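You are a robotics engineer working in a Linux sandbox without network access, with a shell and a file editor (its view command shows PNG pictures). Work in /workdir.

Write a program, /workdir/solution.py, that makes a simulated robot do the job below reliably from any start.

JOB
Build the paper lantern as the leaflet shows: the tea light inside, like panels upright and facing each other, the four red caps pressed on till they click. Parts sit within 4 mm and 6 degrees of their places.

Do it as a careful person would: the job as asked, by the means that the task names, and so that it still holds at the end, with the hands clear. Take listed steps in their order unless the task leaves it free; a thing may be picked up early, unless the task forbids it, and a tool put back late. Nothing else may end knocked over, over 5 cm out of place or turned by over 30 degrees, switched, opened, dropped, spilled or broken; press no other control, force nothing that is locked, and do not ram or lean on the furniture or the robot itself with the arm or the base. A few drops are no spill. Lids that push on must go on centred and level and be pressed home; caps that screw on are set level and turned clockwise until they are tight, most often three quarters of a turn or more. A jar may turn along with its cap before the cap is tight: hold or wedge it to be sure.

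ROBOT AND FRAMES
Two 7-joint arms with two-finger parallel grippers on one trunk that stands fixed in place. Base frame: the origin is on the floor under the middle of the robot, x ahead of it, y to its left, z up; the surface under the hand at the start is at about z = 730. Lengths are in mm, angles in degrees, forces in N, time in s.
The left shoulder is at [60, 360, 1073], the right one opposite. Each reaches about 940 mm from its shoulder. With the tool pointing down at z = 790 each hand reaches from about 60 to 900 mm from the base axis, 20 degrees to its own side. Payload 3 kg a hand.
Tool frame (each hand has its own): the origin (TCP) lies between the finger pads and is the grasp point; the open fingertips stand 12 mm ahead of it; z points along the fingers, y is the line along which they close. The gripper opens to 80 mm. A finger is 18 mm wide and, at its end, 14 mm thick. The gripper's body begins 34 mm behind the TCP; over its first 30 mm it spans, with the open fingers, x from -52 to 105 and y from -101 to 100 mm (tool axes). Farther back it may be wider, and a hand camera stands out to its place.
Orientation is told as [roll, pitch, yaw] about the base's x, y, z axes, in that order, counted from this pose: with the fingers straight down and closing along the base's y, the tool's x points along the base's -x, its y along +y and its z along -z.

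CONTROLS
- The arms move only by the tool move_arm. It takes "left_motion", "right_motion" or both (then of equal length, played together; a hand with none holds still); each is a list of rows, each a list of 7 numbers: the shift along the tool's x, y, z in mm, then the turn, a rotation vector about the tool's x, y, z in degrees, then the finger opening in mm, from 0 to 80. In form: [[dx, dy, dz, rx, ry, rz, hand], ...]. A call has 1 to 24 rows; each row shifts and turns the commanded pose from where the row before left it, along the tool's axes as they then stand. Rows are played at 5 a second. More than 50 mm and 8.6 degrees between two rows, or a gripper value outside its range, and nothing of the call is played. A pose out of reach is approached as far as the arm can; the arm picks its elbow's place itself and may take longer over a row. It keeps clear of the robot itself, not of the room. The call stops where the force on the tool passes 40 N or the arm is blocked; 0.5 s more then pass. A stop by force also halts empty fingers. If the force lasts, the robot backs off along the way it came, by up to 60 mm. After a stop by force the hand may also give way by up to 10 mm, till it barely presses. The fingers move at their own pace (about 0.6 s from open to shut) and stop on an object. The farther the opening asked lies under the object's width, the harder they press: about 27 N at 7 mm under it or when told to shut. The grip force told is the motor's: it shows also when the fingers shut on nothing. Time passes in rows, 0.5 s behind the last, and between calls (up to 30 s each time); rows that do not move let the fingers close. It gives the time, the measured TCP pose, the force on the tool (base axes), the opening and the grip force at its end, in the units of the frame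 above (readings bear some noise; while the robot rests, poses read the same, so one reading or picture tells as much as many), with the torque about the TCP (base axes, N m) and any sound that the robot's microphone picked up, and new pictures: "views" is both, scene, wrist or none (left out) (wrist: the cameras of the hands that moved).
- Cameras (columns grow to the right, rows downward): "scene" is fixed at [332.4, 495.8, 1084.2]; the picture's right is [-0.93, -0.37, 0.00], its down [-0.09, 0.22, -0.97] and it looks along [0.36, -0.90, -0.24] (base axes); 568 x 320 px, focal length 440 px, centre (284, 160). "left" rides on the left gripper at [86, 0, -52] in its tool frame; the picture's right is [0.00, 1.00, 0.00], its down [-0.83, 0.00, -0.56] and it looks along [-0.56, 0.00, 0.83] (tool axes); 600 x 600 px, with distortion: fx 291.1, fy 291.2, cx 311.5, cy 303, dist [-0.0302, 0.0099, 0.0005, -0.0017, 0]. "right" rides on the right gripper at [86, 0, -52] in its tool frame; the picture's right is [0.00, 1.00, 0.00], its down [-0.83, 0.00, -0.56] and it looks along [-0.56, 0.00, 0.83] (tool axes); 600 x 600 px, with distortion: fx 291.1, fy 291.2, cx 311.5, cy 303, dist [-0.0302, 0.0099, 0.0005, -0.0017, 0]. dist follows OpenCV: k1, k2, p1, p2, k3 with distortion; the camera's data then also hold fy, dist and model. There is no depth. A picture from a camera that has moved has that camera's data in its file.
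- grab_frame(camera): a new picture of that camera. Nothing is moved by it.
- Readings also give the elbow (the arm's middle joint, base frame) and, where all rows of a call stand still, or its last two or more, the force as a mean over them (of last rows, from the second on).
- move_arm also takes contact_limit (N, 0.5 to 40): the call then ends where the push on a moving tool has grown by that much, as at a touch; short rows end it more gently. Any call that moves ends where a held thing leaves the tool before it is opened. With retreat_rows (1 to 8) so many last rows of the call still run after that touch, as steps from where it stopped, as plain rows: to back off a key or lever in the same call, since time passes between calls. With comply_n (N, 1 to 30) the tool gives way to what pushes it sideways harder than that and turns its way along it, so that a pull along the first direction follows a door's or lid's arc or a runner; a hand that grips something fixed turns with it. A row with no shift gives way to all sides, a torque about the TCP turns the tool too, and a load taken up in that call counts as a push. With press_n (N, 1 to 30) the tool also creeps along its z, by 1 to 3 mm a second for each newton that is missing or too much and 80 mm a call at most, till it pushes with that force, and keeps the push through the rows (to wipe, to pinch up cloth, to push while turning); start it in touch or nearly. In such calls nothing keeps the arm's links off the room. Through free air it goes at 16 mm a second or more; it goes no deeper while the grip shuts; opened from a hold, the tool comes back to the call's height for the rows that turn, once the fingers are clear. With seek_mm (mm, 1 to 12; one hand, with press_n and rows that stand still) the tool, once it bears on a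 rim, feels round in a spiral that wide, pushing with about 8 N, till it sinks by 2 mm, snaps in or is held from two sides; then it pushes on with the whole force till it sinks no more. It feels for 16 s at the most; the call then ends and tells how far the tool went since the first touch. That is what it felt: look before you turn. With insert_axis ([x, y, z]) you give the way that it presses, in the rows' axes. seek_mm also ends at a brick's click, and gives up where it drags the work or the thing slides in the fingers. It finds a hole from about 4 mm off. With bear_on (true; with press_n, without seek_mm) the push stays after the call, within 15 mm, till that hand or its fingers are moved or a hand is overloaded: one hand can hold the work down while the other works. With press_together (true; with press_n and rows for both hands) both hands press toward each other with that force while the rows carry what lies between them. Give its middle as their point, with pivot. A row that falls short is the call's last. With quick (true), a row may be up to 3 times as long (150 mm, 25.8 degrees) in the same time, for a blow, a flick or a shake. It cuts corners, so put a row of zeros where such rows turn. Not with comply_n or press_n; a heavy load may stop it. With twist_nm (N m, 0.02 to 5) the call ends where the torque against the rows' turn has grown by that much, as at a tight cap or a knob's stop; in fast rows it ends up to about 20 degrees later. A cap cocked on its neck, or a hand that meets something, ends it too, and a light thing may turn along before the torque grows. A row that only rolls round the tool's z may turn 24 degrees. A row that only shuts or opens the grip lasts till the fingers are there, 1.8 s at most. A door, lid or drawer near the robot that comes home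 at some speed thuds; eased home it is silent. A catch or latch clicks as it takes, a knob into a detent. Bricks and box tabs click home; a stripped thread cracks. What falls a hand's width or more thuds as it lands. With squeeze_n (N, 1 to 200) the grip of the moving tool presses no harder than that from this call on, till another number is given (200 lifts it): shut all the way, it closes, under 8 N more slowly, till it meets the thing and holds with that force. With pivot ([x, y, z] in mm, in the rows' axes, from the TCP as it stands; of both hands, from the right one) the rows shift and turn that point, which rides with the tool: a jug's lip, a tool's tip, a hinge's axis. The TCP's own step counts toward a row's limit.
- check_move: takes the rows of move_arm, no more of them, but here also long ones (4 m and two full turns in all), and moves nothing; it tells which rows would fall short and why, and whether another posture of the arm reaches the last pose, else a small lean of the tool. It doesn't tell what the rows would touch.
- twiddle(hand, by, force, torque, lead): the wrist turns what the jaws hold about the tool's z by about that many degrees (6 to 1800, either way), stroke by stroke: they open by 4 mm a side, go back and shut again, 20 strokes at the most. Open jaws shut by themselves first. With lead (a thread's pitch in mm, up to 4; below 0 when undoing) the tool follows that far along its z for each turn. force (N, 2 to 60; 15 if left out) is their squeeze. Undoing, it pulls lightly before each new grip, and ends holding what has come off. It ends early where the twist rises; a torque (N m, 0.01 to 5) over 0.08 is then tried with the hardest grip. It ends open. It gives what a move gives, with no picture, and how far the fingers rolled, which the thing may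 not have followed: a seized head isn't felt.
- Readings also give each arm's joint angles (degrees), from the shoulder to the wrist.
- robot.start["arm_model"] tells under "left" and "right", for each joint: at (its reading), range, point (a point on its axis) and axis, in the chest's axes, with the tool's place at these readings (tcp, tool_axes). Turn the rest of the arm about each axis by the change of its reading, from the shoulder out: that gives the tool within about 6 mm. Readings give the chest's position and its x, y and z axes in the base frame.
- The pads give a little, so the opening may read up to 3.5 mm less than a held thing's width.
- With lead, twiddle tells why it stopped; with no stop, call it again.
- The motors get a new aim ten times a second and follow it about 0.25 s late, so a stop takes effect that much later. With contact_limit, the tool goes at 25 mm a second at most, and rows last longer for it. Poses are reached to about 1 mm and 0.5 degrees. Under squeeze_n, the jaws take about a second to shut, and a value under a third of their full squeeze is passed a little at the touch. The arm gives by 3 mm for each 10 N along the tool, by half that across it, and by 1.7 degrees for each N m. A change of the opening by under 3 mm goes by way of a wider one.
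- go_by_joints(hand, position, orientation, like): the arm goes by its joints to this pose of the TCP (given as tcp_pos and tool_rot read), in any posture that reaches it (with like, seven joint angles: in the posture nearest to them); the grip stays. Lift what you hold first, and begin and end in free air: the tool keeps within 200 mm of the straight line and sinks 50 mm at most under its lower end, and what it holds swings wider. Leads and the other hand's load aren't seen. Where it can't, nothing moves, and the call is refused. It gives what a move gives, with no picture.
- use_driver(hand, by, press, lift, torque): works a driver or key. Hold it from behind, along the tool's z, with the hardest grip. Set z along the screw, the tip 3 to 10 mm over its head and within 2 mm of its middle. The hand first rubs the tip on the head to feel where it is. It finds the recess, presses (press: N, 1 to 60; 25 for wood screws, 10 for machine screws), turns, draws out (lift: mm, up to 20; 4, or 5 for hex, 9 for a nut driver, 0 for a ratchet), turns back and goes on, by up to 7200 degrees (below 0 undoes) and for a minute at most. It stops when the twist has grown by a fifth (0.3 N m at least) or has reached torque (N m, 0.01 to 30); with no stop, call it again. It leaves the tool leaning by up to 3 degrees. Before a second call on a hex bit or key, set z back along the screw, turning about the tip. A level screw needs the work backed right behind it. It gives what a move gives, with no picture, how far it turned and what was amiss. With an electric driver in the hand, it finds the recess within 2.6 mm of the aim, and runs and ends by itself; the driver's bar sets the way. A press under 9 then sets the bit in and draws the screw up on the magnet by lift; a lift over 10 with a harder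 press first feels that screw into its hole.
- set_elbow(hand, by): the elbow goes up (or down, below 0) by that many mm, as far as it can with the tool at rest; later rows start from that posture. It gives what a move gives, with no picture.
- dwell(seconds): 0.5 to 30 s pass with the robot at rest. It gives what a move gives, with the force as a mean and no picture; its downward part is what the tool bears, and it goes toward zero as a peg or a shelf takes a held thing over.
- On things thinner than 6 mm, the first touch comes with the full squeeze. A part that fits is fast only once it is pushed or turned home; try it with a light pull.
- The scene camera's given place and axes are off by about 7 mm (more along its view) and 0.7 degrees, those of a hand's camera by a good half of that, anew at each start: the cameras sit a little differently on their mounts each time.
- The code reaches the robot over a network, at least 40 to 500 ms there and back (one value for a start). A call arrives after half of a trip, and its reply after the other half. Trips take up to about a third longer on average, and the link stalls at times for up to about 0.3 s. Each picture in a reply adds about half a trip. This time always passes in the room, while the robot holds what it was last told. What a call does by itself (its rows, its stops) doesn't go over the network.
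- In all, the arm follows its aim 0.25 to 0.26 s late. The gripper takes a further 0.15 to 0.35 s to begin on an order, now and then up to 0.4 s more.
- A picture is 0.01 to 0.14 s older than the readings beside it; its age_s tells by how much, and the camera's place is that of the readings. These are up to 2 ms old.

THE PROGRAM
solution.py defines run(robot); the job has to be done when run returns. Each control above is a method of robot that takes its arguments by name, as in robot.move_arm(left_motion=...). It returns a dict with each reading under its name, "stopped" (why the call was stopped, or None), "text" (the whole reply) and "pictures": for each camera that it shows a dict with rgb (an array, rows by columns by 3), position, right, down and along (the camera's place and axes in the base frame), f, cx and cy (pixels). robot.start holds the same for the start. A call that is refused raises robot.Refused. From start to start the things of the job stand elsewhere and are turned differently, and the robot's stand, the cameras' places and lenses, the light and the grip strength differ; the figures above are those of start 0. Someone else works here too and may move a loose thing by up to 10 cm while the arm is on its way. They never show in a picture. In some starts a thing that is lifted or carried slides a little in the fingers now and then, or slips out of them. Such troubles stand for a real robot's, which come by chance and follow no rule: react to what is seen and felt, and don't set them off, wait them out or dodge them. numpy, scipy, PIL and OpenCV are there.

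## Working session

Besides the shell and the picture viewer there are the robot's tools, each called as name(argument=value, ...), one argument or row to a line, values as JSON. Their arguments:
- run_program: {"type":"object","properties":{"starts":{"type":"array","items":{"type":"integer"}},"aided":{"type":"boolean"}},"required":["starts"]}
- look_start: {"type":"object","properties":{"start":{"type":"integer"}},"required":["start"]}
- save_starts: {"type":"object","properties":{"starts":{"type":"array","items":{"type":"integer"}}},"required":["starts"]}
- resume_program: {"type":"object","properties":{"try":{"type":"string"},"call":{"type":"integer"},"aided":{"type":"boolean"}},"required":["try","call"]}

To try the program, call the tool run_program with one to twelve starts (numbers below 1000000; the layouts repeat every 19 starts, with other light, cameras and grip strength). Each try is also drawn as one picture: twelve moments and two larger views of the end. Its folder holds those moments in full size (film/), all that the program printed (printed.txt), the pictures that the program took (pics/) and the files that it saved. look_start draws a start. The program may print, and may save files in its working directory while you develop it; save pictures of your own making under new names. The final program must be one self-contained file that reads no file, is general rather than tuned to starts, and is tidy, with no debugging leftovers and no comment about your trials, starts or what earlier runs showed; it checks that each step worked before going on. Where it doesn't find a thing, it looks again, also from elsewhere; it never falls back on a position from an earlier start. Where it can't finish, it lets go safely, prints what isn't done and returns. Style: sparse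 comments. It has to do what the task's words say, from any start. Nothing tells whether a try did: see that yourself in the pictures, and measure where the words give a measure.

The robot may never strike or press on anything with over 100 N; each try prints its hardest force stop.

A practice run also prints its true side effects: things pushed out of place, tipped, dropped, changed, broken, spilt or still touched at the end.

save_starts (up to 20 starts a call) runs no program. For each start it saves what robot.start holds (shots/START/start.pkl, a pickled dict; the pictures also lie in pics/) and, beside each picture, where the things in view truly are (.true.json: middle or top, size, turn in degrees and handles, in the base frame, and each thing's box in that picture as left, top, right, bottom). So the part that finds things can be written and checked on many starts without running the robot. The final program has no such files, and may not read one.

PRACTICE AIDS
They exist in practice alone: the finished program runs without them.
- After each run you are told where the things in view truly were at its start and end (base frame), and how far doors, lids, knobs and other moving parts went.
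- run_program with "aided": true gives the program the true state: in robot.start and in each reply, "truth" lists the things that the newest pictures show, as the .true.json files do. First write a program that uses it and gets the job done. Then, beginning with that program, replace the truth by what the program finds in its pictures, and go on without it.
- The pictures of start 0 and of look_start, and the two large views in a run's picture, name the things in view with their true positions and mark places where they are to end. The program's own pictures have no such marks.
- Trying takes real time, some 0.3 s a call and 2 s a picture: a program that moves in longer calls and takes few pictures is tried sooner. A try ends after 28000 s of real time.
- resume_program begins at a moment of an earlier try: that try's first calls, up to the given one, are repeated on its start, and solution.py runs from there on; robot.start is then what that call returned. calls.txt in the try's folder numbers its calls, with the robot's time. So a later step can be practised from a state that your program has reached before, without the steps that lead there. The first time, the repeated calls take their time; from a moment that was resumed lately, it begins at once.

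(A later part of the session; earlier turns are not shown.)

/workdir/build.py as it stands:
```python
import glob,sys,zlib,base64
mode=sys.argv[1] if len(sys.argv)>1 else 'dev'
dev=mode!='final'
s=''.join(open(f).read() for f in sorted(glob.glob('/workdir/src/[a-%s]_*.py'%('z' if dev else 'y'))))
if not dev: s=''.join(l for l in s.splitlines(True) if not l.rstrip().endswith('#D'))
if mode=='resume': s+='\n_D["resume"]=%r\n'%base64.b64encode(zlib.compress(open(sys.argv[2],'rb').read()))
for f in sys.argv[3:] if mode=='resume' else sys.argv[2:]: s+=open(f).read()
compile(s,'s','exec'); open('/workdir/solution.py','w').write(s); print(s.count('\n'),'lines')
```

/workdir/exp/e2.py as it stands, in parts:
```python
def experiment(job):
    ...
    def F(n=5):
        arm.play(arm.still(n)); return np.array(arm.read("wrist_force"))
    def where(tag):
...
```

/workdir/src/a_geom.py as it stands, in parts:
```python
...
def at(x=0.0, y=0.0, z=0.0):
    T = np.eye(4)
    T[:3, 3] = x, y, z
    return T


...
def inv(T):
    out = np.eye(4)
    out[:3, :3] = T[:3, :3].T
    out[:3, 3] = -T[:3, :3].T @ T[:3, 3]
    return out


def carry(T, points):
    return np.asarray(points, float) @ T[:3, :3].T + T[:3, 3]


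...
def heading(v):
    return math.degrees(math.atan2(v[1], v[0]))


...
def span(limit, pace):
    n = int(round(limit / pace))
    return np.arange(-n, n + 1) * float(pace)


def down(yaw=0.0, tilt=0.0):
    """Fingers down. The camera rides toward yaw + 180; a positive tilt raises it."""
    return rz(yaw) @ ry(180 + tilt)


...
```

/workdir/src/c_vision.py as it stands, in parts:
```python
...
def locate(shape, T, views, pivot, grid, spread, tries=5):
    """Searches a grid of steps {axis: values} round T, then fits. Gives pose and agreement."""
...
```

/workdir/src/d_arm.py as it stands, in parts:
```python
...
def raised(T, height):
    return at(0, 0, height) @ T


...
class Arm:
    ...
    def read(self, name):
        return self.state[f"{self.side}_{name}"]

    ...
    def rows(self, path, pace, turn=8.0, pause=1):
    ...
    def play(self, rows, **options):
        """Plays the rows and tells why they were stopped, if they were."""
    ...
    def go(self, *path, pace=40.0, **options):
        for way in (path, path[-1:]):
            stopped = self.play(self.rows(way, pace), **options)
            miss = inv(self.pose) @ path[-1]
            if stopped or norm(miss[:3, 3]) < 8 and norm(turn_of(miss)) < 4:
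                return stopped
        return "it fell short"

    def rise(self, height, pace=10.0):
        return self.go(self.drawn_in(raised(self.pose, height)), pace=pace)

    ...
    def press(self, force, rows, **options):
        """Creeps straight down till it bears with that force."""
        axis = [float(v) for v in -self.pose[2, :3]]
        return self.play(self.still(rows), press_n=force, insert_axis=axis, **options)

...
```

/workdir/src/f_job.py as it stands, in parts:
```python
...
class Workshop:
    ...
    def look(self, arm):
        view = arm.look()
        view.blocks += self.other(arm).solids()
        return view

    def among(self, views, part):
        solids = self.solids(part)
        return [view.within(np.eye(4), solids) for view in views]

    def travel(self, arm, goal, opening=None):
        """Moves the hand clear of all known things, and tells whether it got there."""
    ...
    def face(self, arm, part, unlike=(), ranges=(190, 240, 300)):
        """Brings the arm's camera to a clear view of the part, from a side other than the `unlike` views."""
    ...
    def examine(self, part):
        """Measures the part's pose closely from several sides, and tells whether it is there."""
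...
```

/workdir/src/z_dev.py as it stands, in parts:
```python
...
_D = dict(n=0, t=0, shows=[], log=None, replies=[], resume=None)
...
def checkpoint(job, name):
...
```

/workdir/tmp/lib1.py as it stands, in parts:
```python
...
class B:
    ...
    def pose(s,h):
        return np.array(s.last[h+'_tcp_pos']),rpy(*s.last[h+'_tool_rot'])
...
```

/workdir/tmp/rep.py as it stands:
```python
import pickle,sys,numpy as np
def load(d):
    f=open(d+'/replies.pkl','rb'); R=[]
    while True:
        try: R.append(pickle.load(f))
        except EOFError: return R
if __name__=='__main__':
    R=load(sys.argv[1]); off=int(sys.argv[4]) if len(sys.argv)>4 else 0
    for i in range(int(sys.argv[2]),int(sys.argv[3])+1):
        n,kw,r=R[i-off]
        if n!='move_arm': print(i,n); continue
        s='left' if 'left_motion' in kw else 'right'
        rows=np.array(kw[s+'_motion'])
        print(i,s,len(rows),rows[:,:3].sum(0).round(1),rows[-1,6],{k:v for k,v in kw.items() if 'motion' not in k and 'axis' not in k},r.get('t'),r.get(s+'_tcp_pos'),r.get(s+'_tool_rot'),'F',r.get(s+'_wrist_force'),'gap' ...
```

```bash
cd /workdir && cut -c1-260 runs/011_start25/log.txt | sed 's/np.float64//g' | head -30; python3 tmp/rep.py runs/011_start25 208 252 207 | grep -v "check_move\|grab" | cut -c1-210
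```

```text
216 343s search blossom panel (564.2 -256.2 740.6) (-1.0 -0.0 0.0) 0.81 [[0.81 90] [0.81 90] [0.81 90] [0.81 90] [0.81 90]]
216 343s cover 0.99
216 343s top 0.93 0.01
221 357s   reply: stopped in row 2 (right hand): the force on the tool passed its limit at 40 N (the readings are from after the stop); the commanded pose is now the measured one
238 381s refit blossom panel (-12.9 0.0 -0.4 0.0 0.2 -0.1) 0.90
250 398s refit blossom panel (11.2 -1.6 -0.2 0.0 0.3 -0.0) 0.90
252 402s end; cpu 6.08
209 right 10 [-99.3 -36.4  70.2] 80.0 {} 333.0 [547.5, -236.3, 854.0] [-0.1, -0.2, -45.1] F [0.0, -0.1, 1.3] gap 79.6 0.1  
212 right 13 [ -1.5 -36.3  -2.7] 80.0 {} 337.2 [545.3, -277.0, 857.1] [0.0, 0.0, 45.1] F [-0.1, 0.2, -0.8] gap 79.6 0.1  
215 right 21 [-25.2 -17.6  -3.1] 80.0 {} 343.0 [563.8, -250.9, 861.5] [0.0, 15.0, 150.0] F [-0.7, -0.9, 0.9] gap 79.6 0.0  
218 right 24 [ 85.5  -8.7 -13.1] 10.0 {} 352.6 [552.4, -361.4, 880.6] [-0.1, -0.1, -0.2] F [0.0, -0.3, 0.4] gap 9.8 0.1  
219 right 4 [  0.    0.  116.1] 10.0 {} 354.1 [553.1, -361.0, 764.2] [-0.2, -0.1, -0.1] F [0.2, 0.3, 0.4] gap 9.8 0.2  
220 right 4 [-2.6  1.3 11.5] 10.0 {'contact_limit': 3} 355.6 [555.8, -360.0, 752.4] [0.2, 0.3, -0.1] F [-0.4, 0.1, -0.6] gap 9.8 0.0  
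221 right 10 [0. 0. 0.] 10.0 {'press_n': 8} 356.6 [555.9, -360.1, 751.5] [0.2, 0.3, -0.1] F [-1.0, 0.0, 0.1] gap 9.8 0.0 stopped in row 2 (right hand): the force on the tool passed  
222 right 5 [0. 0. 0.] 10.0 {} 358.3 [555.9, -360.1, 751.6] [0.2, 0.3, -0.1] F [-0.9, 0.7, -0.3] gap 9.8 0.2  
223 right 4 [-0. -8. -0.] 10.0 {'press_n': 8} 359.8 [556.0, -364.5, 751.3] [0.2, 0.1, 0.1] F [-1.2, 7.0, 9.5] gap 8.7 0.0  
224 right 4 [ 0. -8. -0.] 10.0 {'press_n': 8} 361.3 [556.5, -374.0, 751.1] [0.1, 0.1, 0.1] F [-1.1, 5.7, 7.2] gap 8.6 0.1  
225 right 4 [ 0. -8. -0.] 10.0 {'press_n': 8} 362.8 [556.6, -381.1, 751.4] [0.2, 0.1, 0.1] F [-1.3, 6.5, 6.7] gap 8.6 0.1  
226 right 5 [  0.1   0.1 -40. ] 10.0 {} 364.5 [557.0, -384.2, 787.9] [0.2, 0.1, 0.1] F [0.1, 0.3, -0.8] gap 9.8 0.1  
228 right 7 [ -7.4 128.   18.6] 72.0 {} 366.7 [565.5, -255.4, 769.2] [0.0, 0.3, -0.1] F [0.3, -0.1, -0.3] gap 72.0 0.0  
229 right 4 [ 1.2 -0.8 12.6] 72.0 {'contact_limit': 3} 368.2 [562.8, -257.9, 757.0] [0.0, -0.1, -0.1] F [0.1, -0.5, 0.4] gap 72.0 0.1  
230 right 10 [0. 0. 0.] 72.0 {'press_n': 8} 370.9 [562.8, -258.0, 755.2] [0.0, -0.1, -0.1] F [-3.6, -0.1, 9.8] gap 72.0 0.1  
231 right 5 [0. 0. 0.] 72.0 {} 372.6 [562.8, -258.0, 755.2] [0.0, -0.1, -0.1] F [-3.4, -1.1, 11.0] gap 72.0 0.0  
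232 right 4 [ 8. -0. -0.] 72.0 {'press_n': 8} 374.1 [558.0, -258.0, 755.2] [0.0, -0.5, -0.1] F [3.7, 0.2, 5.6] gap 72.0 0.1  
233 right 4 [ 8.  -0.  -0.1] 72.0 {'press_n': 8} 375.6 [549.8, -257.9, 755.2] [0.0, -0.5, -0.1] F [4.0, 0.5, 7.9] gap 72.0 0.1  
234 right 4 [ 8.  -0.  -0.1] 72.0 {'press_n': 8} 377.1 [542.5, -257.8, 755.3] [0.0, -0.6, -0.1] F [6.7, -0.3, 8.8] gap 72.1 0.6  
235 right 5 [ -0.4   0.  -40. ] 72.0 {} 378.7 [539.0, -258.1, 790.6] [0.0, -0.4, -0.1] F [-0.2, -0.5, -0.2] gap 72.0 0.2  
237 right 5 [  1.9   1.2 -64.4] 80.0 {} 380.8 [536.9, -257.0, 856.6] [-0.1, 0.0, -0.1] F [-0.1, 0.5, 0.3] gap 79.9 0.1  
240 right 6 [-14.2   0.6  87.3] 72.0 {} 383.2 [549.7, -254.3, 768.0] [-0.1, 0.3, 0.4] F [0.2, 0.2, -0.2] gap 72.0 0.0  
241 right 4 [-1.7 -1.9 11.8] 72.0 {'contact_limit': 3} 384.8 [553.0, -256.9, 756.0] [0.3, 0.0, -0.1] F [-0.4, -0.2, -0.2] gap 72.0 0.1  
242 right 10 [0. 0. 0.] 72.0 {'press_n': 3} 387.4 [552.8, -256.7, 755.1] [0.1, 0.0, -0.2] F [-0.3, 0.4, 2.1] gap 72.0 0.0  
243 right 5 [0. 0. 0.] 72.0 {} 389.1 [552.8, -256.7, 755.1] [0.1, 0.0, -0.2] F [0.0, -0.2, 3.1] gap 72.0 0.0  
244 right 4 [-8.  0.  0.] 72.0 {'press_n': 3} 390.6 [560.1, -257.5, 755.2] [0.0, 0.0, -0.3] F [-2.1, -0.4, 3.4] gap 71.9 0.0  
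245 right 4 [-8.  0.  0.] 72.0 {'press_n': 3} 392.1 [568.4, -257.0, 755.3] [0.1, 0.0, -0.3] F [-2.0, 0.0, 3.4] gap 72.0 0.1  
246 right 4 [-8.  0.  0.] 72.0 {'press_n': 3} 393.6 [576.7, -257.4, 755.1] [0.1, 0.0, -0.3] F [-2.2, -0.2, 3.5] gap 71.9 0.0  
247 right 5 [  0.    0.1 -40. ] 72.0 {} 395.3 [576.6, -257.3, 795.1] [0.1, 0.0, -0.3] F [-0.4, -0.3, 0.7] gap 72.0 0.1  
249 right 6 [ 52.8   0.3 -59.5] 80.0 {} 397.5 [524.1, -257.3, 855.3] [0.1, -0.2, 0.2] F [-0.3, -0.2, -0.6] gap 80.3 0.0  
252 right 14 [ 113.6 -172.3 -217.8] 80.0 {} 401.6 [410.1, -428.7, 1073.3] [0.0, -0.1, -0.2] F [-0.8, 0.0, -0.2] gap 80.3 0.0  
```

```bash
cd /workdir && cat > exp/e3.py <<'E'

def experiment(job):
    arm = job.right; B = job.board
    part = job.panels[0]
    def where(tag):
        job.face(arm, part, ranges=(200,)); v = [job.look(arm)]
        part.pose, q = locate(part.shape, part.pose, job.among(v, part), at(*part.middle), {0: span(30, 2), 1: span(30, 2), 5: span(12, 2)}, (5, 5, 0.3, 0.3, 0.3, 6))
        print(tag, round(q, 2), carry(inv(B), part.middle), round(heading(part.pose[:3, 2]), 1))
    job.examine(part); where("start")
    def drag(force, d, pace, opening=72):
        T = at(*part.middle) @ at(0, 0, 14) @ down()
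        job.travel(arm, raised(T, 15), opening); arm.go(raised(T, 2), pace=5.0, contact_limit=3)
        arm.press(2, 8); arm.press(force, 4); p = arm.pose[:3, 3]
        arm.play(arm.rows([at(*d) @ arm.pose], pace, pause=1), press_n=force)
        print("  F", force, pace, arm.read("wrist_force"), arm.pose[:3, 3] - p)
        arm.rise(40); where("dragged")
    drag(4, (0, -30, 0), 2.0)
    drag(10, (0, 30, 0), 2.0)
    drag(6, (0, -30, 0), 8.0)
    drag(6, (0, 20, 0), 4.0, 0)
    drag(8, (-30, 0, 0), 4.0)
    checkpoint(job, ""); print(_D["n"])
E
python3 build.py resume tmp/c207.pkl exp/e3.py
```

```text
1822 lines
```

resume_program(
  try="010_start25",
  call=207,
)

```text
start 25: the program ran to its end; ended at 429 s after 65 calls; force stops 1, the hardest at 40 N; side effects: none; picture: runs/012_start25/film.png
truly, at the start (base frame, mm): battery tea light middle [517.0, 126.0, 757.0], turned -123.0 degrees; lantern post middle [597.0, -35.0, 813.0], turned -90.0 degrees; lantern post middle [649.0, -35.0, 813.0], turned -90.0 degrees; lantern post middle [701.0, -35.0, 813.0], turned -90.0 degrees; lantern post middle [753.0, -35.0, 813.0], turned -90.0 degrees; red blossom paper panel middle [581.0, 85.0, 793.0], turned -90.0 degrees; red blossom paper panel middle [697.0, 85.0, 793.0], turned -90.0 degrees; blue wave paper panel middle [639.0, 85.0, 793.0], turned -90.0 degrees; blue wave paper panel middle [755.0, 85.0, 793.0], turned -90.0 degrees; lantern top frame middle [675.0, -440.0, 755.0], turned -90.0 degrees; red lantern cap middle [460.0, -162.0, 739.0], turned 4.0 degrees; red lantern cap middle [548.0, -433.0, 748.0], turned 103.0 degrees; red lantern cap middle [652.0, -287.0, 748.0], turned -80.0 degrees; red lantern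 cap middle [537.0, -166.0, 748.0], turned 25.0 degrees; lantern base middle [705.0, -180.0, 755.0], turned -90.0 degrees; lantern board middle [772.0, -180.0, 744.0], turned -90.0 degrees
truly, at the end (base frame, mm): battery tea light middle [705.0, -179.0, 783.0], turned -123.0 degrees; lantern post middle [653.0, -128.0, 819.0], turned 0.0 degrees; lantern post middle [757.0, -128.0, 819.0], turned -90.0 degrees; lantern post middle [653.0, -232.0, 819.0], turned -90.0 degrees; lantern post middle [757.0, -232.0, 819.0], turned -90.0 degrees; red blossom paper panel middle [555.0, -249.0, 741.0], turned -90.0 degrees; red blossom paper panel middle [698.0, 85.0, 793.0], turned -90.0 degrees; blue wave paper panel middle [640.0, 85.0, 793.0], turned -90.0 degrees; blue wave paper panel middle [756.0, 85.0, 793.0], turned -90.0 degrees; lantern top frame middle [675.0, -440.0, 755.0], turned -90.0 degrees; red lantern cap middle [460.0, -162.0, 739.0], turned 4.0 degrees; red lantern cap middle [548.0, -433.0, 748.0], turned 103.0 degrees; red lantern cap middle [652.0, -287.0, 748.0], turned -80.0 degrees; red lantern cap middle [537.0, -166.0, 748.0], turned 25.0 degrees
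start 0.94 [-141.5   -76.46  -24.19] -179.6
  F 4 2.0 [0.7, 2.3, 5.2] [  0.3 -29.3  -0.4]
dragged 0.88 [-139.85  -84.71  -24.49] -179.5
  F 10 2.0 [-0.1, -4.2, 9.4] [ 0.7 27.9 -0.5]
dragged 0.87 [-138.89  -76.01  -24.68] -179.8
  F 6 8.0 [1.1, -0.5, -0.2] [-0.5 -6.1 -0.1]
dragged 0.9 [-138.81  -76.19  -24.77] -179.7
  F 6 4.0 [-1.2, -3.7, 6.0] [ 0.3 19.  -0.3]
dragged 0.9 [-137.75  -70.07  -24.85] -179.9
  F 8 4.0 [6.4, -0.1, 8.4] [-26.6   0.5  -0.2]
dragged 0.91 [-148.34  -69.33  -24.88] 179.9
270
undone ['the blossom panels', 'the wave panels', 'the top frame', 'the caps']
```

```bash
cd /workdir && ls && wc -l src/*.py && ls exp tmp runs | head -120
```

```text
build.py
exp
pics
runs
shots
solution.py
src
start0
tmp
  204 src/a_geom.py
  143 src/b_models.py
  317 src/c_vision.py
  204 src/d_arm.py
  118 src/e_plan.py
  278 src/f_job.py
  237 src/g_hand.py
  152 src/h_build.py
  145 src/z_dev.py
 1798 total
exp:
e1.py
e2.py
e3.py

runs:
002_start1
003_start1
004_start1
005_start0
005_start10
005_start2
005_start3
005_start5
005_start7
006_start1
006_start7
007_start0
007_start1
007_start3
007_start7
008_start10
008_start11
008_start12
008_start13
008_start14
008_start15
008_start2
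008_start4
008_start5
008_start6
008_start8
008_start9
009_start1
009_start16
009_start17
009_start18
009_start19
009_start20
009_start21
009_start22
009_start23
009_start24
009_start25
009_start26
010_start25
011_start25
012_start25

tmp:
a.png
b.png
c207.pkl
cal.pkl
cal1.py
col.py
dev.py
ed.py
g_build_old.py
geo.py
lib0.py
lib1.py
list.py
m2.py
m3.py
m4.py
mont.py
off1.npy
patch.py
rep.py
src_006
src_008
sum.py
t1.py
t10.py
t11.py
t12.py
t13.py
t14.py
t15.py
t2.py
t3.py
t4.py
t5.py
t6.py
t7.py
t8.py
t9.py
```

```bash
cd /workdir && cat src/a_geom.py src/b_models.py
```

```text
"""Builds the paper lantern: tea light, posts, blossom panels, wave panels, top frame, caps.

Poses are 4x4 matrices in the robot's base frame, in mm and degrees. Each part is found
by fitting an edge model of it to the hand cameras' pictures, before and after each move.
"""
import collections
import copy
import functools
import itertools
import math

import cv2
import numpy as np
from scipy.ndimage import gaussian_filter1d
from scipy.optimize import least_squares
from scipy.spatial.distance import cdist
from scipy.spatial.transform import Rotation

UP = np.array([0.0, 0.0, 1.0])
CORNERS = ((1, -1), (1, 1), (-1, -1), (-1, 1))

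PITCH = 52.0
BASE_HALF, BASE_HEIGHT = 72.0, 26.0
POST_BODY, TENON, PIN = 110.0, 20.0, 17.0
PANEL_HALF, PANEL_HEIGHT = 47.0, 109.0
FRAME_HALF, FRAME_INNER, FRAME_THICK = 66.0, 40.0, 8.0
BOARD_THICK = 9.0


class Trouble(Exception):
    """A step did not work out."""


# ---------------------------------------------------------------- geometry

def at(x=0.0, y=0.0, z=0.0):
    T = np.eye(4)
    T[:3, 3] = x, y, z
    return T


def spin(vector):
    T = np.eye(4)
    T[:3, :3] = cv2.Rodrigues(np.radians(np.asarray(vector, float)))[0]
    return T


def rx(a):
    return spin((a, 0, 0))


def ry(a):
    return spin((0, a, 0))


def rz(a):
    return spin((0, 0, a))


def inv(T):
    out = np.eye(4)
    out[:3, :3] = T[:3, :3].T
    out[:3, 3] = -T[:3, :3].T @ T[:3, 3]
    return out


def carry(T, points):
    return np.asarray(points, float) @ T[:3, :3].T + T[:3, 3]


def step(x):
    return at(*x[:3]) @ spin(x[3:6])


def steps_of(x):
    T = np.tile(np.eye(4), (len(x), 1, 1))
    T[:, :3, :3], T[:, :3, 3] = Rotation.from_rotvec(x[:, 3:], degrees=True).as_matrix(), x[:, :3]
    return T


def turn_of(T):
    return Rotation.from_matrix(T[:3, :3]).as_rotvec(degrees=True)


def norm(v):
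    return float(np.linalg.norm(v))


def unit(v):
    v = np.asarray(v, float)
    return v / (np.linalg.norm(v, axis=-1, keepdims=True) + 1e-30)


def wrap(a, period=360.0):
    return (a + period / 2) % period - period / 2


def heading(v):
    return math.degrees(math.atan2(v[1], v[0]))


def lean(T):
    return math.degrees(math.acos(np.clip(T[2, 2], -1, 1)))


def span(limit, pace):
    n = int(round(limit / pace))
    return np.arange(-n, n + 1) * float(pace)


def down(yaw=0.0, tilt=0.0):
    """Fingers down. The camera rides toward yaw + 180; a positive tilt raises it."""
    return rz(yaw) @ ry(180 + tilt)


def box(x, y, z, T=None):
    lo, hi = np.array([x, y, z], float).T
    middle = at(*(lo + hi) / 2)
    return (middle if T is None else T @ middle), np.abs(hi - lo) / 2


def moved(T, boxes):
    return [(T @ B, half) for B, half in boxes]


def distances(points, boxes):
    """Each point's distance to the nearest box, below zero inside one."""
    least = np.full(len(points), 1e3)
    for B, half in boxes:
        q = np.abs((points - B[:3, 3]) @ B[:3, :3]) - half
        least = np.minimum(least, np.linalg.norm(np.maximum(q, 0), axis=1) + np.minimum(q.max(1), 0))
    return least


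def clearance(these, those, enough=30.0):
    """The least gap between two lists of boxes, up to `enough`, by their separating axes."""
    if not these or not those:
        return enough
    (A, a), (B, b) = (map(np.array, zip(*boxes)) for boxes in (these, those))
    reach_a, reach_b = (np.einsum("nij,nj->ni", np.abs(T[:, :3, :3]), half) for T, half in ((A, a), (B, b)))
    i, j = np.nonzero((np.abs(A[:, None, :3, 3] - B[:, :3, 3]) - reach_a[:, None] - reach_b).max(2) < enough)
    if not len(i):
        return enough
    Ra, Rb = A[i, :3, :3], B[j, :3, :3]
    u, v = Ra.transpose(0, 2, 1), Rb.transpose(0, 2, 1)
    axes = np.concatenate([u, v, unit(np.cross(u[:, :, None], v[:, None]).reshape(-1, 9, 3) + 1e-9)], 1)
    gaps = (np.abs(axes @ (A[i, :3, 3] - B[j, :3, 3])[..., None])
            - np.abs(axes @ Ra) @ a[i, :, None] - np.abs(axes @ Rb) @ b[j, :, None])
    return min(enough, float(gaps.max(1).min()))


def depths(eye, rays, boxes, grow=0.0):
    """How far each unit ray from the eye goes before it meets a box."""
    out = np.full(len(rays), 1e4)
    for B, half in boxes:
        o = ((eye - B[:3, 3]) @ B[:3, :3])[:, None]
        d = B[:3, :3].T @ rays.T + 1e-12
        a, b = (-half[:, None] - grow - o) / d, (half[:, None] + grow - o) / d
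        near, far = np.minimum(a, b).max(0), np.maximum(a, b).min(0)
        out = np.where((near < far) & (far > 0), np.minimum(out, near), out)
    return out


def hidden(eye, points, boxes, grow=0.0, short=0.0):
    """Which points lie behind or in a box as seen from the eye, ignoring the last `short` mm."""
    return depths(eye, unit(points - eye), boxes, grow) < np.linalg.norm(points - eye, axis=1) - short


def patches(boxes, pace):
    """The outside of the boxes in small pieces: their middles, and their normals scaled by their areas."""
    middles, areas = [], []
    for (B, half), axis, side in itertools.product(boxes, range(3), (-1, 1)):
        counts = np.ceil(2 * half / pace)
        ticks = [(np.arange(n) + 0.5) / n * 2 - 1 for n in counts]
        ticks[axis] = [side]
        points = carry(B, np.array(list(itertools.product(*ticks))) * half)
        points = points[distances(points + 0.05 * side * B[:3, axis], boxes) > 0]
        middles.append(points)
        areas.append(np.tile(side * B[:3, axis] * np.prod(np.delete(2 * half / counts, axis)), (len(points), 1)))
    return np.vstack(middles), np.vstack(areas)


def corners(boxes):
    return np.vstack([carry(B, np.array(list(itertools.product((-1, 1), repeat=3))) * half) for B, half in boxes])


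@functools.lru_cache(64)
def finger_boxes(gap):
    out = []
    for s in (-1, 1):
        g = gap / 2
        out += [box((-9, 9), (s * g, s * (g + 14)), (-5, 12)),
                box((-10, 10), (s * (g + 8), s * (g + 20)), (-14, -5)),
                box((-11, 11), (s * (g + 11), s * (g + 26)), (-34, -14))]
    return out


PALM = [box((-21, 21), (-101, 101), (-60, -34)), box((-28, 28), (-101, 101), (-125, -60)),
        box((-52, -28), (-17, 17), (-85, -45))]
HAND = PALM + [box((-13, 13), (-18, 18), (-25, 0), at(86, 0, -52) @ ry(-34)),
               box((28, 80), (-7, 7), (-96, -64)),
               box((-44, 44), (-44, 44), (-260, -125)),
               box((-28, 28), (-90, 90), (-150, -125))]
PADDED_HAND = [(B, half + 2) for B, half in HAND]


# ---------------------------------------------------------------- the parts

class Shape:
    """Points on a part's edges, each with its direction and the two faces that meet there."""

    def __init__(self, solids, middle, colour, coloured=None):
        self.solids, self.middle, self.colour = solids, np.array(middle, float), colour
        self.corners = corners(solids)
        self.size = np.linalg.norm(self.corners - self.middle, axis=1).max()
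        self.skin, self.areas = patches(coloured or solids, 3 + self.size / 9)
        self.screens = []
        self.rows = []

    def edge(self, a, b, n1, n2, pace=4.0, drawn=False):
        """A drawn edge shows whenever a face of it does, any other only as an outline."""
        a, b = np.array(a, float), np.array(b, float)
        count = max(1, int(round(norm(b - a) / pace)))
        for s in (np.arange(count) + 0.5) / count:
            self.rows.append([*(a + s * (b - a)), *unit(b - a), *unit(n1), *unit(n2), drawn])

    def square(self, a, b, n1, n2, pace=4.0, drawn=False, turns=(0, 90, 180, 270), centre=(0, 0, 0)):
        for angle in turns:
            R = rz(angle)[:3, :3]
            self.edge(R @ a + centre, R @ b + centre, R @ n1, R @ n2, pace, drawn)

    def lathe(self, profile, pace, drawn=(), facets=32, foot=True):
        """A round body from (radius, height) pairs, bottom to top. Without a foot it grows out of something."""
        def point(i, angle):
            return (profile[i][0] * math.cos(angle), profile[i][0] * math.sin(angle), profile[i][1])

        def normal(i, angle):
            if i < 0 or i >= len(profile) - 1:
                return UP if i >= 0 else -UP
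            dr, dz = np.subtract(profile[i + 1], profile[i])
            return (dz * math.cos(angle), dz * math.sin(angle), -dr)

        half = math.pi / facets
        for a, i in itertools.product(np.arange(facets) * 2 * half, range(len(profile))):
            if i or foot:
                self.edge(point(i, a - half), point(i, a + half), normal(i - 1, a), normal(i, a), pace, i in drawn)
            if i < len(profile) - 1:
                self.edge(point(i, a), point(i + 1, a), normal(i, a - half), normal(i, a + half), pace)

    def done(self):
        rows = np.array(self.rows)
        self.points, self.along, self.n1, self.n2 = (rows[:, i:i + 3] for i in (0, 3, 6, 9))
        self.drawn = rows[:, 12] > 0
        return self


def make_base():
    w = BASE_HALF
    s = Shape([box((-w, w), (-w, w), (-BASE_HEIGHT, 0)), box((-24, 24), (-24, 24), (0, 7))], (0, 0, -3), "brown")
    s.square((w, 3 - w, 0), (w, w - 3, 0), (1, 0, 0), UP, 7.0)
    for sx, sy in CORNERS:
        s.square((6.15, -4.5, 0), (6.15, 4.5, 0), UP, UP, 2.0, True, centre=(sx * PITCH, sy * PITCH, 0))
    return s.done()


def make_post():
    top = POST_BODY
    wood = [box((-10, 10), (-10, 10), (0, top)), box((-5.6, 5.6), (-5.6, 5.6), (-TENON, 0))]
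    s = Shape(wood + [box((-3, 3), (-3, 3), (top, top + PIN))], (0, 0, 55), "brown", wood)
    s.screens = wood[:1]
    X = (1, 0, 0)
    s.square((10, 10, 2), (10, 10, top - 2), X, (0, 1, 0), 7.0)
    s.square((5.6, 5.6, 4 - TENON), (5.6, 5.6, -2), X, (0, 1, 0), 3.0)
    for side in (-1, 1):
        s.square((10, 2.6 * side, 3), (10, 2.6 * side, top - 8), X, X, 12.0, True)
        s.square((10, 5.4 * side, top), (10, 9.4 * side, top), X, UP, 1.0, True)
        s.square((10, 3.4 * side, 0), (10, 9.2 * side, 0), X, -UP, 0.8)
    s.lathe([(3, top + 3), (3, top + PIN - 4), (1, top + PIN)], 1.2, facets=16, foot=False)
    return s.done()


def make_panel():
    w, h, pane, rail = PANEL_HALF, PANEL_HEIGHT, PANEL_HALF - 8, 7.2
    s = Shape([box((-w, w), (-2, 2), (0, h))], (0, 0, h / 2), "paper",
              [box((-pane, pane), (-0.3, 0.3), (rail, h - rail))])
    s.screens = [box((-w, w), (-0.3, 0.3), (0, h))]
    X, Y = np.eye(3)[:2]
    for side in (-1, 1):
        both = dict(turns=(0, 180))
        end, sill = (h, h - rail) if side > 0 else (0, rail)
        s.screens += [box((side * pane, side * w), (-2, 2), (0, h)), box((-w, w), (-2, 2), (end, sill))]
        s.square((w, 2 * side, 2), (w, 2 * side, h - 2), X, side * Y, 5.0, **both)
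        s.square((2 - w, 2, end), (w - 2, 2, end), Y, side * UP, 5.0, **both)
        s.square((w, -1.2, end), (w, 1.2, end), X, side * UP, 0.4, **both)
        for y, drawn in ((2, False), (0.3, True)):
            s.square((pane, y * side, 10), (pane, y * side, h - 10), -X, side * Y, 9.0, drawn, **both)
            s.square((3 - pane, y, sill), (pane - 3, y, sill), Y, -side * UP, 9.0, drawn, **both)
    return s.done()


def make_frame():
    w, i, h = FRAME_HALF, FRAME_INNER, FRAME_THICK
    bars = [box((i, w), (-w, w), (0, h), rz(a)) for a in (0, 90, 180, 270)]
    s = Shape(bars, (0, 0, h / 2), "brown")
    s.screens = bars
    for z, face in ((0, -UP), (h, UP)):
        s.square((w, 3 - w, z), (w, w - 3, z), (1, 0, 0), face, 7.0)
        s.square((i, 3 - i, z), (i, i - 3, z), (-1, 0, 0), face, 7.0)
    for sx, sy in CORNERS:
        s.square((3.8, -0.5, h), (3.8, 0.5, h), UP, UP, 1.0, True, range(0, 360, 30), (sx * PITCH, sy * PITCH, 0))
    return s.done()


def round_solid(radius, height):
    return [box((-0.924 * radius, 0.924 * radius), (-0.383 * radius, 0.383 * radius), (0, height), rz(a))
            for a in (0, 45, 90, 135)]


def make_light():
    s = Shape(round_solid(19, 19.5) + [box((-4, 4), (-4, 4), (19, 36))], (0, 0, 10), "white", round_solid(19, 19.5))
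    s.screens = round_solid(18.4, 19) + [box((-2, 2), (-2, 2), (19, 30))]
    s.lathe([(19.1, 0), (19.1, 18), (17.8, 19.5)], 2.0)
    s.lathe([(4.3, 22), (4.35, 25), (3.3, 29), (1.8, 33), (0.5, 35.6)], 2.5, facets=12, foot=False)
    return s.done()


def make_cap():
    s = Shape(round_solid(9, 18), (0, 0, 9), "red")
    s.lathe([(8.8, 0), (8.8, 11.5), (8.2, 14.5), (6.9, 16.6), (2.7, 18.4)], 1.5)
    return s.done()


SHAPES = dict(base=make_base(), post=make_post(), panel=make_panel(), frame=make_frame(),
              light=make_light(), cap=make_cap())

# The board with its racks and leaflet, in the base's frame: origin on top of the base, leaflet toward +x.
BOARD = box((-200, 335), (-355, 355), (-BASE_HEIGHT - BOARD_THICK, -BASE_HEIGHT))
TABLE = box((-900, 900), (-1200, 1200), (-200, -BASE_HEIGHT - BOARD_THICK))
POST_SLOTS = [at(-108 + 52 * k, 145, -6) for k in range(4)]
PANEL_SLOTS = [at(-125 + 58 * k, 265, -BASE_HEIGHT) @ rz(90) for k in range(4)]
FRAME_SLOT = at(-30, -260, -14)
LEAFLET = box((0, 60), (-212, 212), (-8, 310), at(138, 0, -21) @ ry(30))
BACKDROP = box((280, 300), (-1200, 1200), (-200, 900))
FIXTURES = [BOARD, TABLE, LEAFLET,
            box((-130, 70), (128, 162), (-BASE_HEIGHT, -6)),
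            *(box((-55, 55), (-8, 8), (0, 12), slot) for slot in PANEL_SLOTS),
            *(box((-76, 76), (24 * s, 32 * s), (-12, 0), FRAME_SLOT) for s in (-1, 1))]
```

```bash
cd /workdir && cat src/c_vision.py
```

```text
# ---------------------------------------------------------------- vision

# Tests on log(red / green), log(blue / green) and green, once the camera's tint is taken off.
COLOURS = dict(
    brown=lambda u, v, g: (u - v > 0.2) & (u < 0.55) & (v > -0.45) & (g < 112),
    red=lambda u, v, g: u > 0.55,
    white=lambda u, v, g: (u - v > -0.07) & (u - v < 0.2) & (g > 135),
    blue=lambda u, v, g: v - u > 0.42,
    paper=lambda u, v, g: (u > 0.55) | (v - u > 0.3) | ((u - v > -0.12) & (u - v < 0.2) & (g > 120)),
)
BOARD_CHROMA = np.array([-0.095, 0.085])


def camera_pose(picture):
    u, _, v = np.linalg.svd(np.array([picture["right"], picture["down"], picture["along"]], float).T)
    T = at(*picture["position"])
    T[:3, :3] = u @ v
    return T


def sample(image, uv):
    flat = uv.reshape(-1, 2).astype(np.float32)
    count = len(flat)
    flat = np.pad(flat, ((0, -count % 1024), (0, 0))).reshape(-1, 1024, 2)
    out = cv2.remap(image, flat, None, cv2.INTER_LINEAR, borderMode=cv2.BORDER_CONSTANT)
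    return out.reshape(-1, *image.shape[2:])[:count].reshape(*uv.shape[:-1], *image.shape[2:])


class View:
    """A picture, its camera's pose and the solids that block its sight."""

    def __init__(self, picture, offset, tint, blocks):
        self.rgb = np.ascontiguousarray(picture["rgb"][..., :3], np.float32)
        self.tint = tint
        self.told = camera_pose(picture)
        self.eye = self.told @ offset
        self.focal = np.array([picture["f"], picture.get("fy", picture["f"])], float)
        self.centre = np.array([picture["cx"], picture["cy"]], float)
        self.dist = np.array(picture.get("dist", np.zeros(5)), float)
        self.blocks = blocks
        self.tensors = {}

    def within(self, frame, blocks=()):
        """The same picture told in another frame, with more things in the way."""
        other = copy.copy(self)
        other.eye = inv(frame) @ self.eye
        other.blocks = moved(inv(frame), self.blocks + list(blocks))
        return other

    def project(self, points):
        q = (points - self.eye[:3, 3]) @ self.eye[:3, :3]
        depth = np.maximum(q[..., 2], 1e-3)
        x, y = np.clip(q[..., 0] / depth, -1.9, 1.9), np.clip(q[..., 1] / depth, -1.9, 1.9)
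        k1, k2, p1, p2, k3 = self.dist
        r2 = x * x + y * y
        g = 1 + r2 * (k1 + r2 * (k2 + r2 * k3))
        bent = np.stack([x * g + 2 * p1 * x * y + p2 * (r2 + 2 * x * x),
                         y * g + 2 * p2 * x * y + p1 * (r2 + 2 * y * y)], -1)
        return bent * self.focal + self.centre

    def rays(self, uv):
        K = np.array([[self.focal[0], 0, self.centre[0]], [0, self.focal[1], self.centre[1]], [0, 0, 1]])
        flat = cv2.undistortPoints(np.array(uv, float).reshape(-1, 1, 2), K, self.dist).reshape(-1, 2)
        return unit(np.c_[flat, np.ones(len(flat))] @ self.eye[:3, :3].T)

    def on_level(self, uv, z):
        d = self.rays(uv)
        return self.eye[:3, 3] + d * ((z - self.eye[2, 3]) / np.minimum(d[:, 2], -1e-3))[:, None]

    def sees(self, points, grow=0.7, short=2.5):
        uv = self.project(points)
        inside = (uv > 4).all(1) & (uv < np.array(self.rgb.shape[1::-1]) - 5).all(1)
        ahead = (points - self.eye[:3, 3]) @ self.eye[:3, 2] > 15
        return inside & ahead & ~hidden(self.eye[:3, 3], points, self.blocks, grow, short)

    def chroma(self):
        logs = np.log(cv2.GaussianBlur(self.rgb, (0, 0), 0.8) + 6)
        return logs[..., (0, 2)] - logs[..., 1:2]

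    def mask(self, colour):
        u, v = np.moveaxis(self.chroma() - self.tint, 2, 0)
        mask = COLOURS[colour](u, v, self.rgb[..., 1]).astype(np.float32)
        return cv2.morphologyEx(mask, cv2.MORPH_CLOSE, np.ones((3, 3)))

    def tensor(self, blur):
        """Squared colour gradients relative to the brightness, as xx, xy, yy."""
        if blur not in self.tensors:
            soft = cv2.GaussianBlur(self.rgb, (0, 0), 0.8)
            level = soft.mean(2, keepdims=True) + 40
            gx, gy = (cv2.Sobel(soft, -1, a, 1 - a) / (8 * level) for a in (1, 0))
            J = np.dstack([(gx * gx).sum(2), (gx * gy).sum(2), (gy * gy).sum(2)])
            J /= (J[..., :1] + J[..., 2:]) + 0.04 ** 2
            self.tensors[blur] = cv2.GaussianBlur(J, (0, 0), blur)
        return self.tensors[blur]


def outline(shape, T, view):
    """Indices of the edge points that show in the view."""
    eye = carry(inv(T), view.eye[:3, 3])
    to_eye = unit(eye - shape.points)
    a, b = (to_eye * shape.n1).sum(1), (to_eye * shape.n2).sum(1)
    index = np.flatnonzero((a * b < 0) | (shape.drawn & (np.minimum(a, b) > 0.12)))
    points = shape.points[index]
    return index[view.sees(carry(T, points)) & ~hidden(eye, points, shape.screens, -0.2, 0.5)]


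def normals(view, points, along):
    uv = view.project(points)
    t = unit(view.project(points + 0.2 * along) - uv)
    return uv, np.stack([t[..., 1], -t[..., 0]], -1)


def match(shape, T, view, reach):
    """For each shown edge point, the nearest strong picture edge across it."""
    index = outline(shape, T, view)
    if not len(index):
        return index, np.zeros((0, 2)), np.zeros((0, 2)), 0
    uv, n = normals(view, carry(T, shape.points[index]), shape.along[index] @ T[:3, :3].T)
    s = span(reach + 3, 0.5)
    line = uv[:, None] + n[:, None] * s[:, None]
    t = n[:, None, ::-1] * (1, -1)
    colour = sum(sample(view.rgb, line + k * t) for k in (-0.8, 0, 0.8)) / 3
    slope = np.linalg.norm(gaussian_filter1d(colour, 1.3, axis=1, order=1), axis=2) * 2
    left, mid, right = slope[:, 4:-6], slope[:, 5:-5], slope[:, 6:-4]
    strength = mid / (colour.mean(2)[:, 5:-5] + 40)
    peak = (mid >= left) & (mid > right) & (strength > 0.025)
    worth = peak * np.sqrt(strength) * np.exp(-0.5 * (s[5:-5] / reach) ** 2)
    pick = np.arange(len(uv)), worth.argmax(1)
    shift = s[5:-5][pick[1]] + 0.25 * (left - right)[pick] / np.minimum((left - 2 * mid + right)[pick], -1e-6)
    found = worth[pick] > 0
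    return index[found], (uv + n * shift[:, None])[found], n[found], len(index)


def misfit(shape, T, view, matches):
    index, uv, n, _ = matches
    return ((view.project(carry(T, shape.points[index])) - uv) * n).sum(1)


def agreement(shape, T, views):
    """The share of the shown edge points that lie on a picture edge, and their number."""
    hits = shown = 0
    for view in views:
        matches = match(shape, T, view, 1.5)
        hits += np.exp(-0.5 * (misfit(shape, T, view, matches) / 0.8) ** 2).sum()
        shown += matches[3]
    return hits / max(shown, 25), shown


def refine(shape, T, views, pivot, spread, reaches=(3.5, 2.5, 1.5, 1.5)):
    """Fits the pose by steps in the pivot's axes, each held back by its spread (0 locks it)."""
    spread = np.array(spread, float)
    free = np.flatnonzero(spread)
    rest = inv(pivot) @ T
    x = np.zeros(6)
    for reach in reaches:
        matched = [match(shape, pivot @ step(x) @ rest, view, reach) for view in views]

        def errors(x):
            T = pivot @ step(x) @ rest
            return np.concatenate([misfit(shape, T, v, m) for v, m in zip(views, matched)])

        for _ in range(3):
            r = errors(x)
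            J = np.stack([(errors(x + 0.01 * np.eye(6)[i]) - r) / 0.01 for i in free], 1)
            w = 1 / (1 + (r / (0.35 * reach)) ** 2) ** 2
            prior = 1 / spread[free] ** 2
            x[free] -= np.linalg.solve(J.T @ (J * w[:, None]) + np.diag(prior), J.T @ (w * r) + prior * x[free])
    return pivot @ step(x) @ rest


def scores(shape, T, views, poses, blur):
    """How well picture edges run along the outline at each pose near T."""
    total, count = np.zeros(len(poses)), 0
    for view in views:
        index = outline(shape, T, view)
        index = index[::1 + len(index) // 130]
        if not len(index):
            continue
        count += len(index)
        for i in range(0, len(poses), 1500):
            R = poses[i:i + 1500, :3, :3].transpose(0, 2, 1)
            uv, n = normals(view, shape.points[index] @ R + poses[i:i + 1500, None, :3, 3], shape.along[index] @ R)
            J = sample(view.tensor(blur), uv)
            across = J[..., 0] * n[..., 0] ** 2 + 2 * J[..., 1] * n[..., 0] * n[..., 1] + J[..., 2] * n[..., 1] ** 2
            total[i:i + 1500] += (2 * across - J[..., 0] - J[..., 2]).sum(1)
    return total / max(count, 25)


def locate(shape, T, views, pivot, grid, spread, tries=5):
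    """Searches a grid of steps {axis: values} round T, then fits. Gives pose and agreement."""
    steps = np.zeros((int(np.prod([len(v) for v in grid.values()])), 6))
    steps[:, list(grid)] = list(itertools.product(*grid.values()))
    poses = pivot @ steps_of(steps) @ inv(pivot) @ T
    pace = np.ones(6)
    for axis, values in grid.items():
        pace[axis] = values[1] - values[0] if len(values) > 1 else 1
    pixels = max(v.focal[0] / norm(carry(T, shape.middle) - v.eye[:3, 3]) for v in views) * pace[min(grid)]
    score = scores(shape, T, views, poses, float(np.clip(round(pixels * 0.8) / 2, 0.5, 3)))
    best = (T, 0.0)
    for _ in range(tries):
        i = score.argmax()
        if score[i] <= 0:
            break
        score[(np.abs(steps - steps[i]) <= 2.1 * pace).all(1)] = -1
        fitted = refine(shape, poses[i], views, pivot @ at(*steps[i, :3]), spread)
        quality = agreement(shape, fitted, views)[0]
        if quality > best[1]:
            best = (fitted, quality)
    return best


def calibrate(views, base, base_known):
    """The camera's true place on its mount and the base's pose, from several views of the base."""
    shape = SHAPES["base"]
    grid = {0: span(11, 1), 1: span(11, 1), 5: span(3, 1)}
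    poses = [locate(shape, base, [view], base, grid, (5, 5, 6, 0.7, 0.7, 2))[0] for view in views]
    spread = np.array([6, 6, 6, 0.7, 0.7, 0.7] + [0.02 if base_known else 30] * 4)
    x = np.zeros(10)

    def placed(x):
        for view in views:
            view.eye = view.told @ step(x[:6])
        return base @ at(*x[6:9]) @ rz(x[9])

    for reach in (1.5, 3.0, 1.5, 1.5):
        matched = [match(shape, T, view, reach) for T, view in zip(poses, views)]

        def errors(x):
            T = placed(x)
            return np.concatenate([misfit(shape, T, v, m) for v, m in zip(views, matched)] + [0.5 * x / spread])

        x = least_squares(errors, x, loss="soft_l1", f_scale=0.5).x
        x = least_squares(errors, x, loss="cauchy", f_scale=0.5).x
        poses = [placed(x)] * len(views)
    return step(x[:6]), poses[0], [agreement(shape, poses[0], [view])[0] for view in views]


PAPER = np.array([[(x, 0, PANEL_HEIGHT / 2 + z) for x in span(36, 1)] for z in span(44, 1)])


def paper_in(view, pose):
    """A panel's print, straightened, without its shading and blank where it is hidden."""
    points = carry(pose, PAPER)
    seen = view.sees(points.reshape(-1, 3), 2.0).reshape(points.shape[:2]).astype(np.float32)
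    shade = np.log(sample(view.rgb[..., 1], view.project(points)) + 10) * seen
    return (shade - cv2.GaussianBlur(shade, (0, 0), 7) / (cv2.GaussianBlur(seen, (0, 0), 7) + 1e-6)) * seen


def likeness(a, b):
    """How alike two straightened prints are, from either face."""
    a = a[3:-3, 3:-3]
    return max(cv2.matchTemplate(np.ascontiguousarray(c), a, cv2.TM_CCORR).max() for c in (b, b[:, ::-1])) / (
        norm(a) * norm(b) + 1e-6)


class Silhouette:
    """Scores poses by how well the part would cover the patches of its colour that nothing known explains."""

    def __init__(self, shape, views, alike):
        self.shape, self.layers = shape, []
        for view in views:
            height, width = view.rgb.shape[:2]
            uv = np.stack(np.meshgrid(np.arange(1, width, 3), np.arange(1, height, 3)), -1)
            eye, rays = view.eye[:3, 3], view.rays(uv)
            known, twins = (cv2.resize(depths(eye, rays, *things).reshape(uv.shape[:2]).astype(np.float32),
                                       (width, height), interpolation=cv2.INTER_NEAREST)
                            for things in ((view.blocks, 0), (alike, 3)))
            mask = view.mask(shape.colour)
            gain = np.where(mask > 0, twins > known + 5, -0.6).astype(np.float32)
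            self.layers.append((view, np.dstack([cv2.GaussianBlur(gain, (0, 0), 1.5), cv2.dilate(known, np.ones((3, 3)))])))

    def gains(self, points):
        """Per view: what each point adds to the score, whether it shows, and the line of sight."""
        for view, layer in self.layers:
            sight = points - view.eye[:3, 3]
            far = np.linalg.norm(sight, axis=-1)
            gain, known = np.moveaxis(sample(layer, view.project(points)), -1, 0)
            shows = (far < known + 2) & (sight @ view.eye[:3, 2] > 15)
            yield gain * shows, shows, sight / far[..., None]

    def score(self, poses, of_shown=False):
        R = poses[:, :3, :3].transpose(0, 2, 1)
        points, areas = self.shape.skin @ R + poses[:, None, :3, 3], self.shape.areas @ R
        total = shown = 0
        for gain, shows, sight in self.gains(points):
            area = np.abs((areas * sight).sum(2))
            total, shown = total + (gain * area).sum(1), shown + (shows * area).sum(1)
        return total / (shown + 1 if of_shown else np.abs(self.shape.areas).sum() * len(self.layers) / 2)

    def peaks(self, points, count):
        """The points that most views show in the part's colour, well apart."""
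        worth = sum(gain for gain, _, _ in self.gains(points))
        for _ in range(count):
            if worth.max() > 0.7:
                near = np.linalg.norm(points - points[worth.argmax()], axis=1) < 1.2 * self.shape.size + 8
                yield np.average(points[near], 0, np.maximum(worth[near], 0) ** 4)
                worth[near] = -1

    def climb(self, poses, freedom=(1, 1, 1, 1, 1, 1), rounds=45):
        """Improves the poses by ever smaller random steps, keeping the better ones. Best first."""
        chance = np.random.default_rng(0)
        middle = at(*self.shape.middle)
        poses, score = poses @ middle, self.score(poses)
        for i, size in enumerate(np.geomspace(1, 0.08, rounds)):
            if i % 5 == 4:
                keep = np.argsort(-score)[:max(40, int(0.7 * len(poses)))]
                poses, score = poses[keep], score[keep]
            x = chance.normal(size=(len(poses), 6)) * (chance.random((len(poses), 6)) < 0.5) * freedom
            moves = steps_of(x * size * np.repeat((3 + 0.2 * self.shape.size, 25), 3))
            tried = moves @ poses
            tried[:, :3, 3] = poses[:, :3, 3] + moves[:, :3, 3]
            worth = self.score(tried @ inv(middle))
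            poses[worth > score], score = tried[worth > score], np.maximum(score, worth)
        order = np.argsort(-score)
        return poses[order] @ inv(middle), score[order]
```

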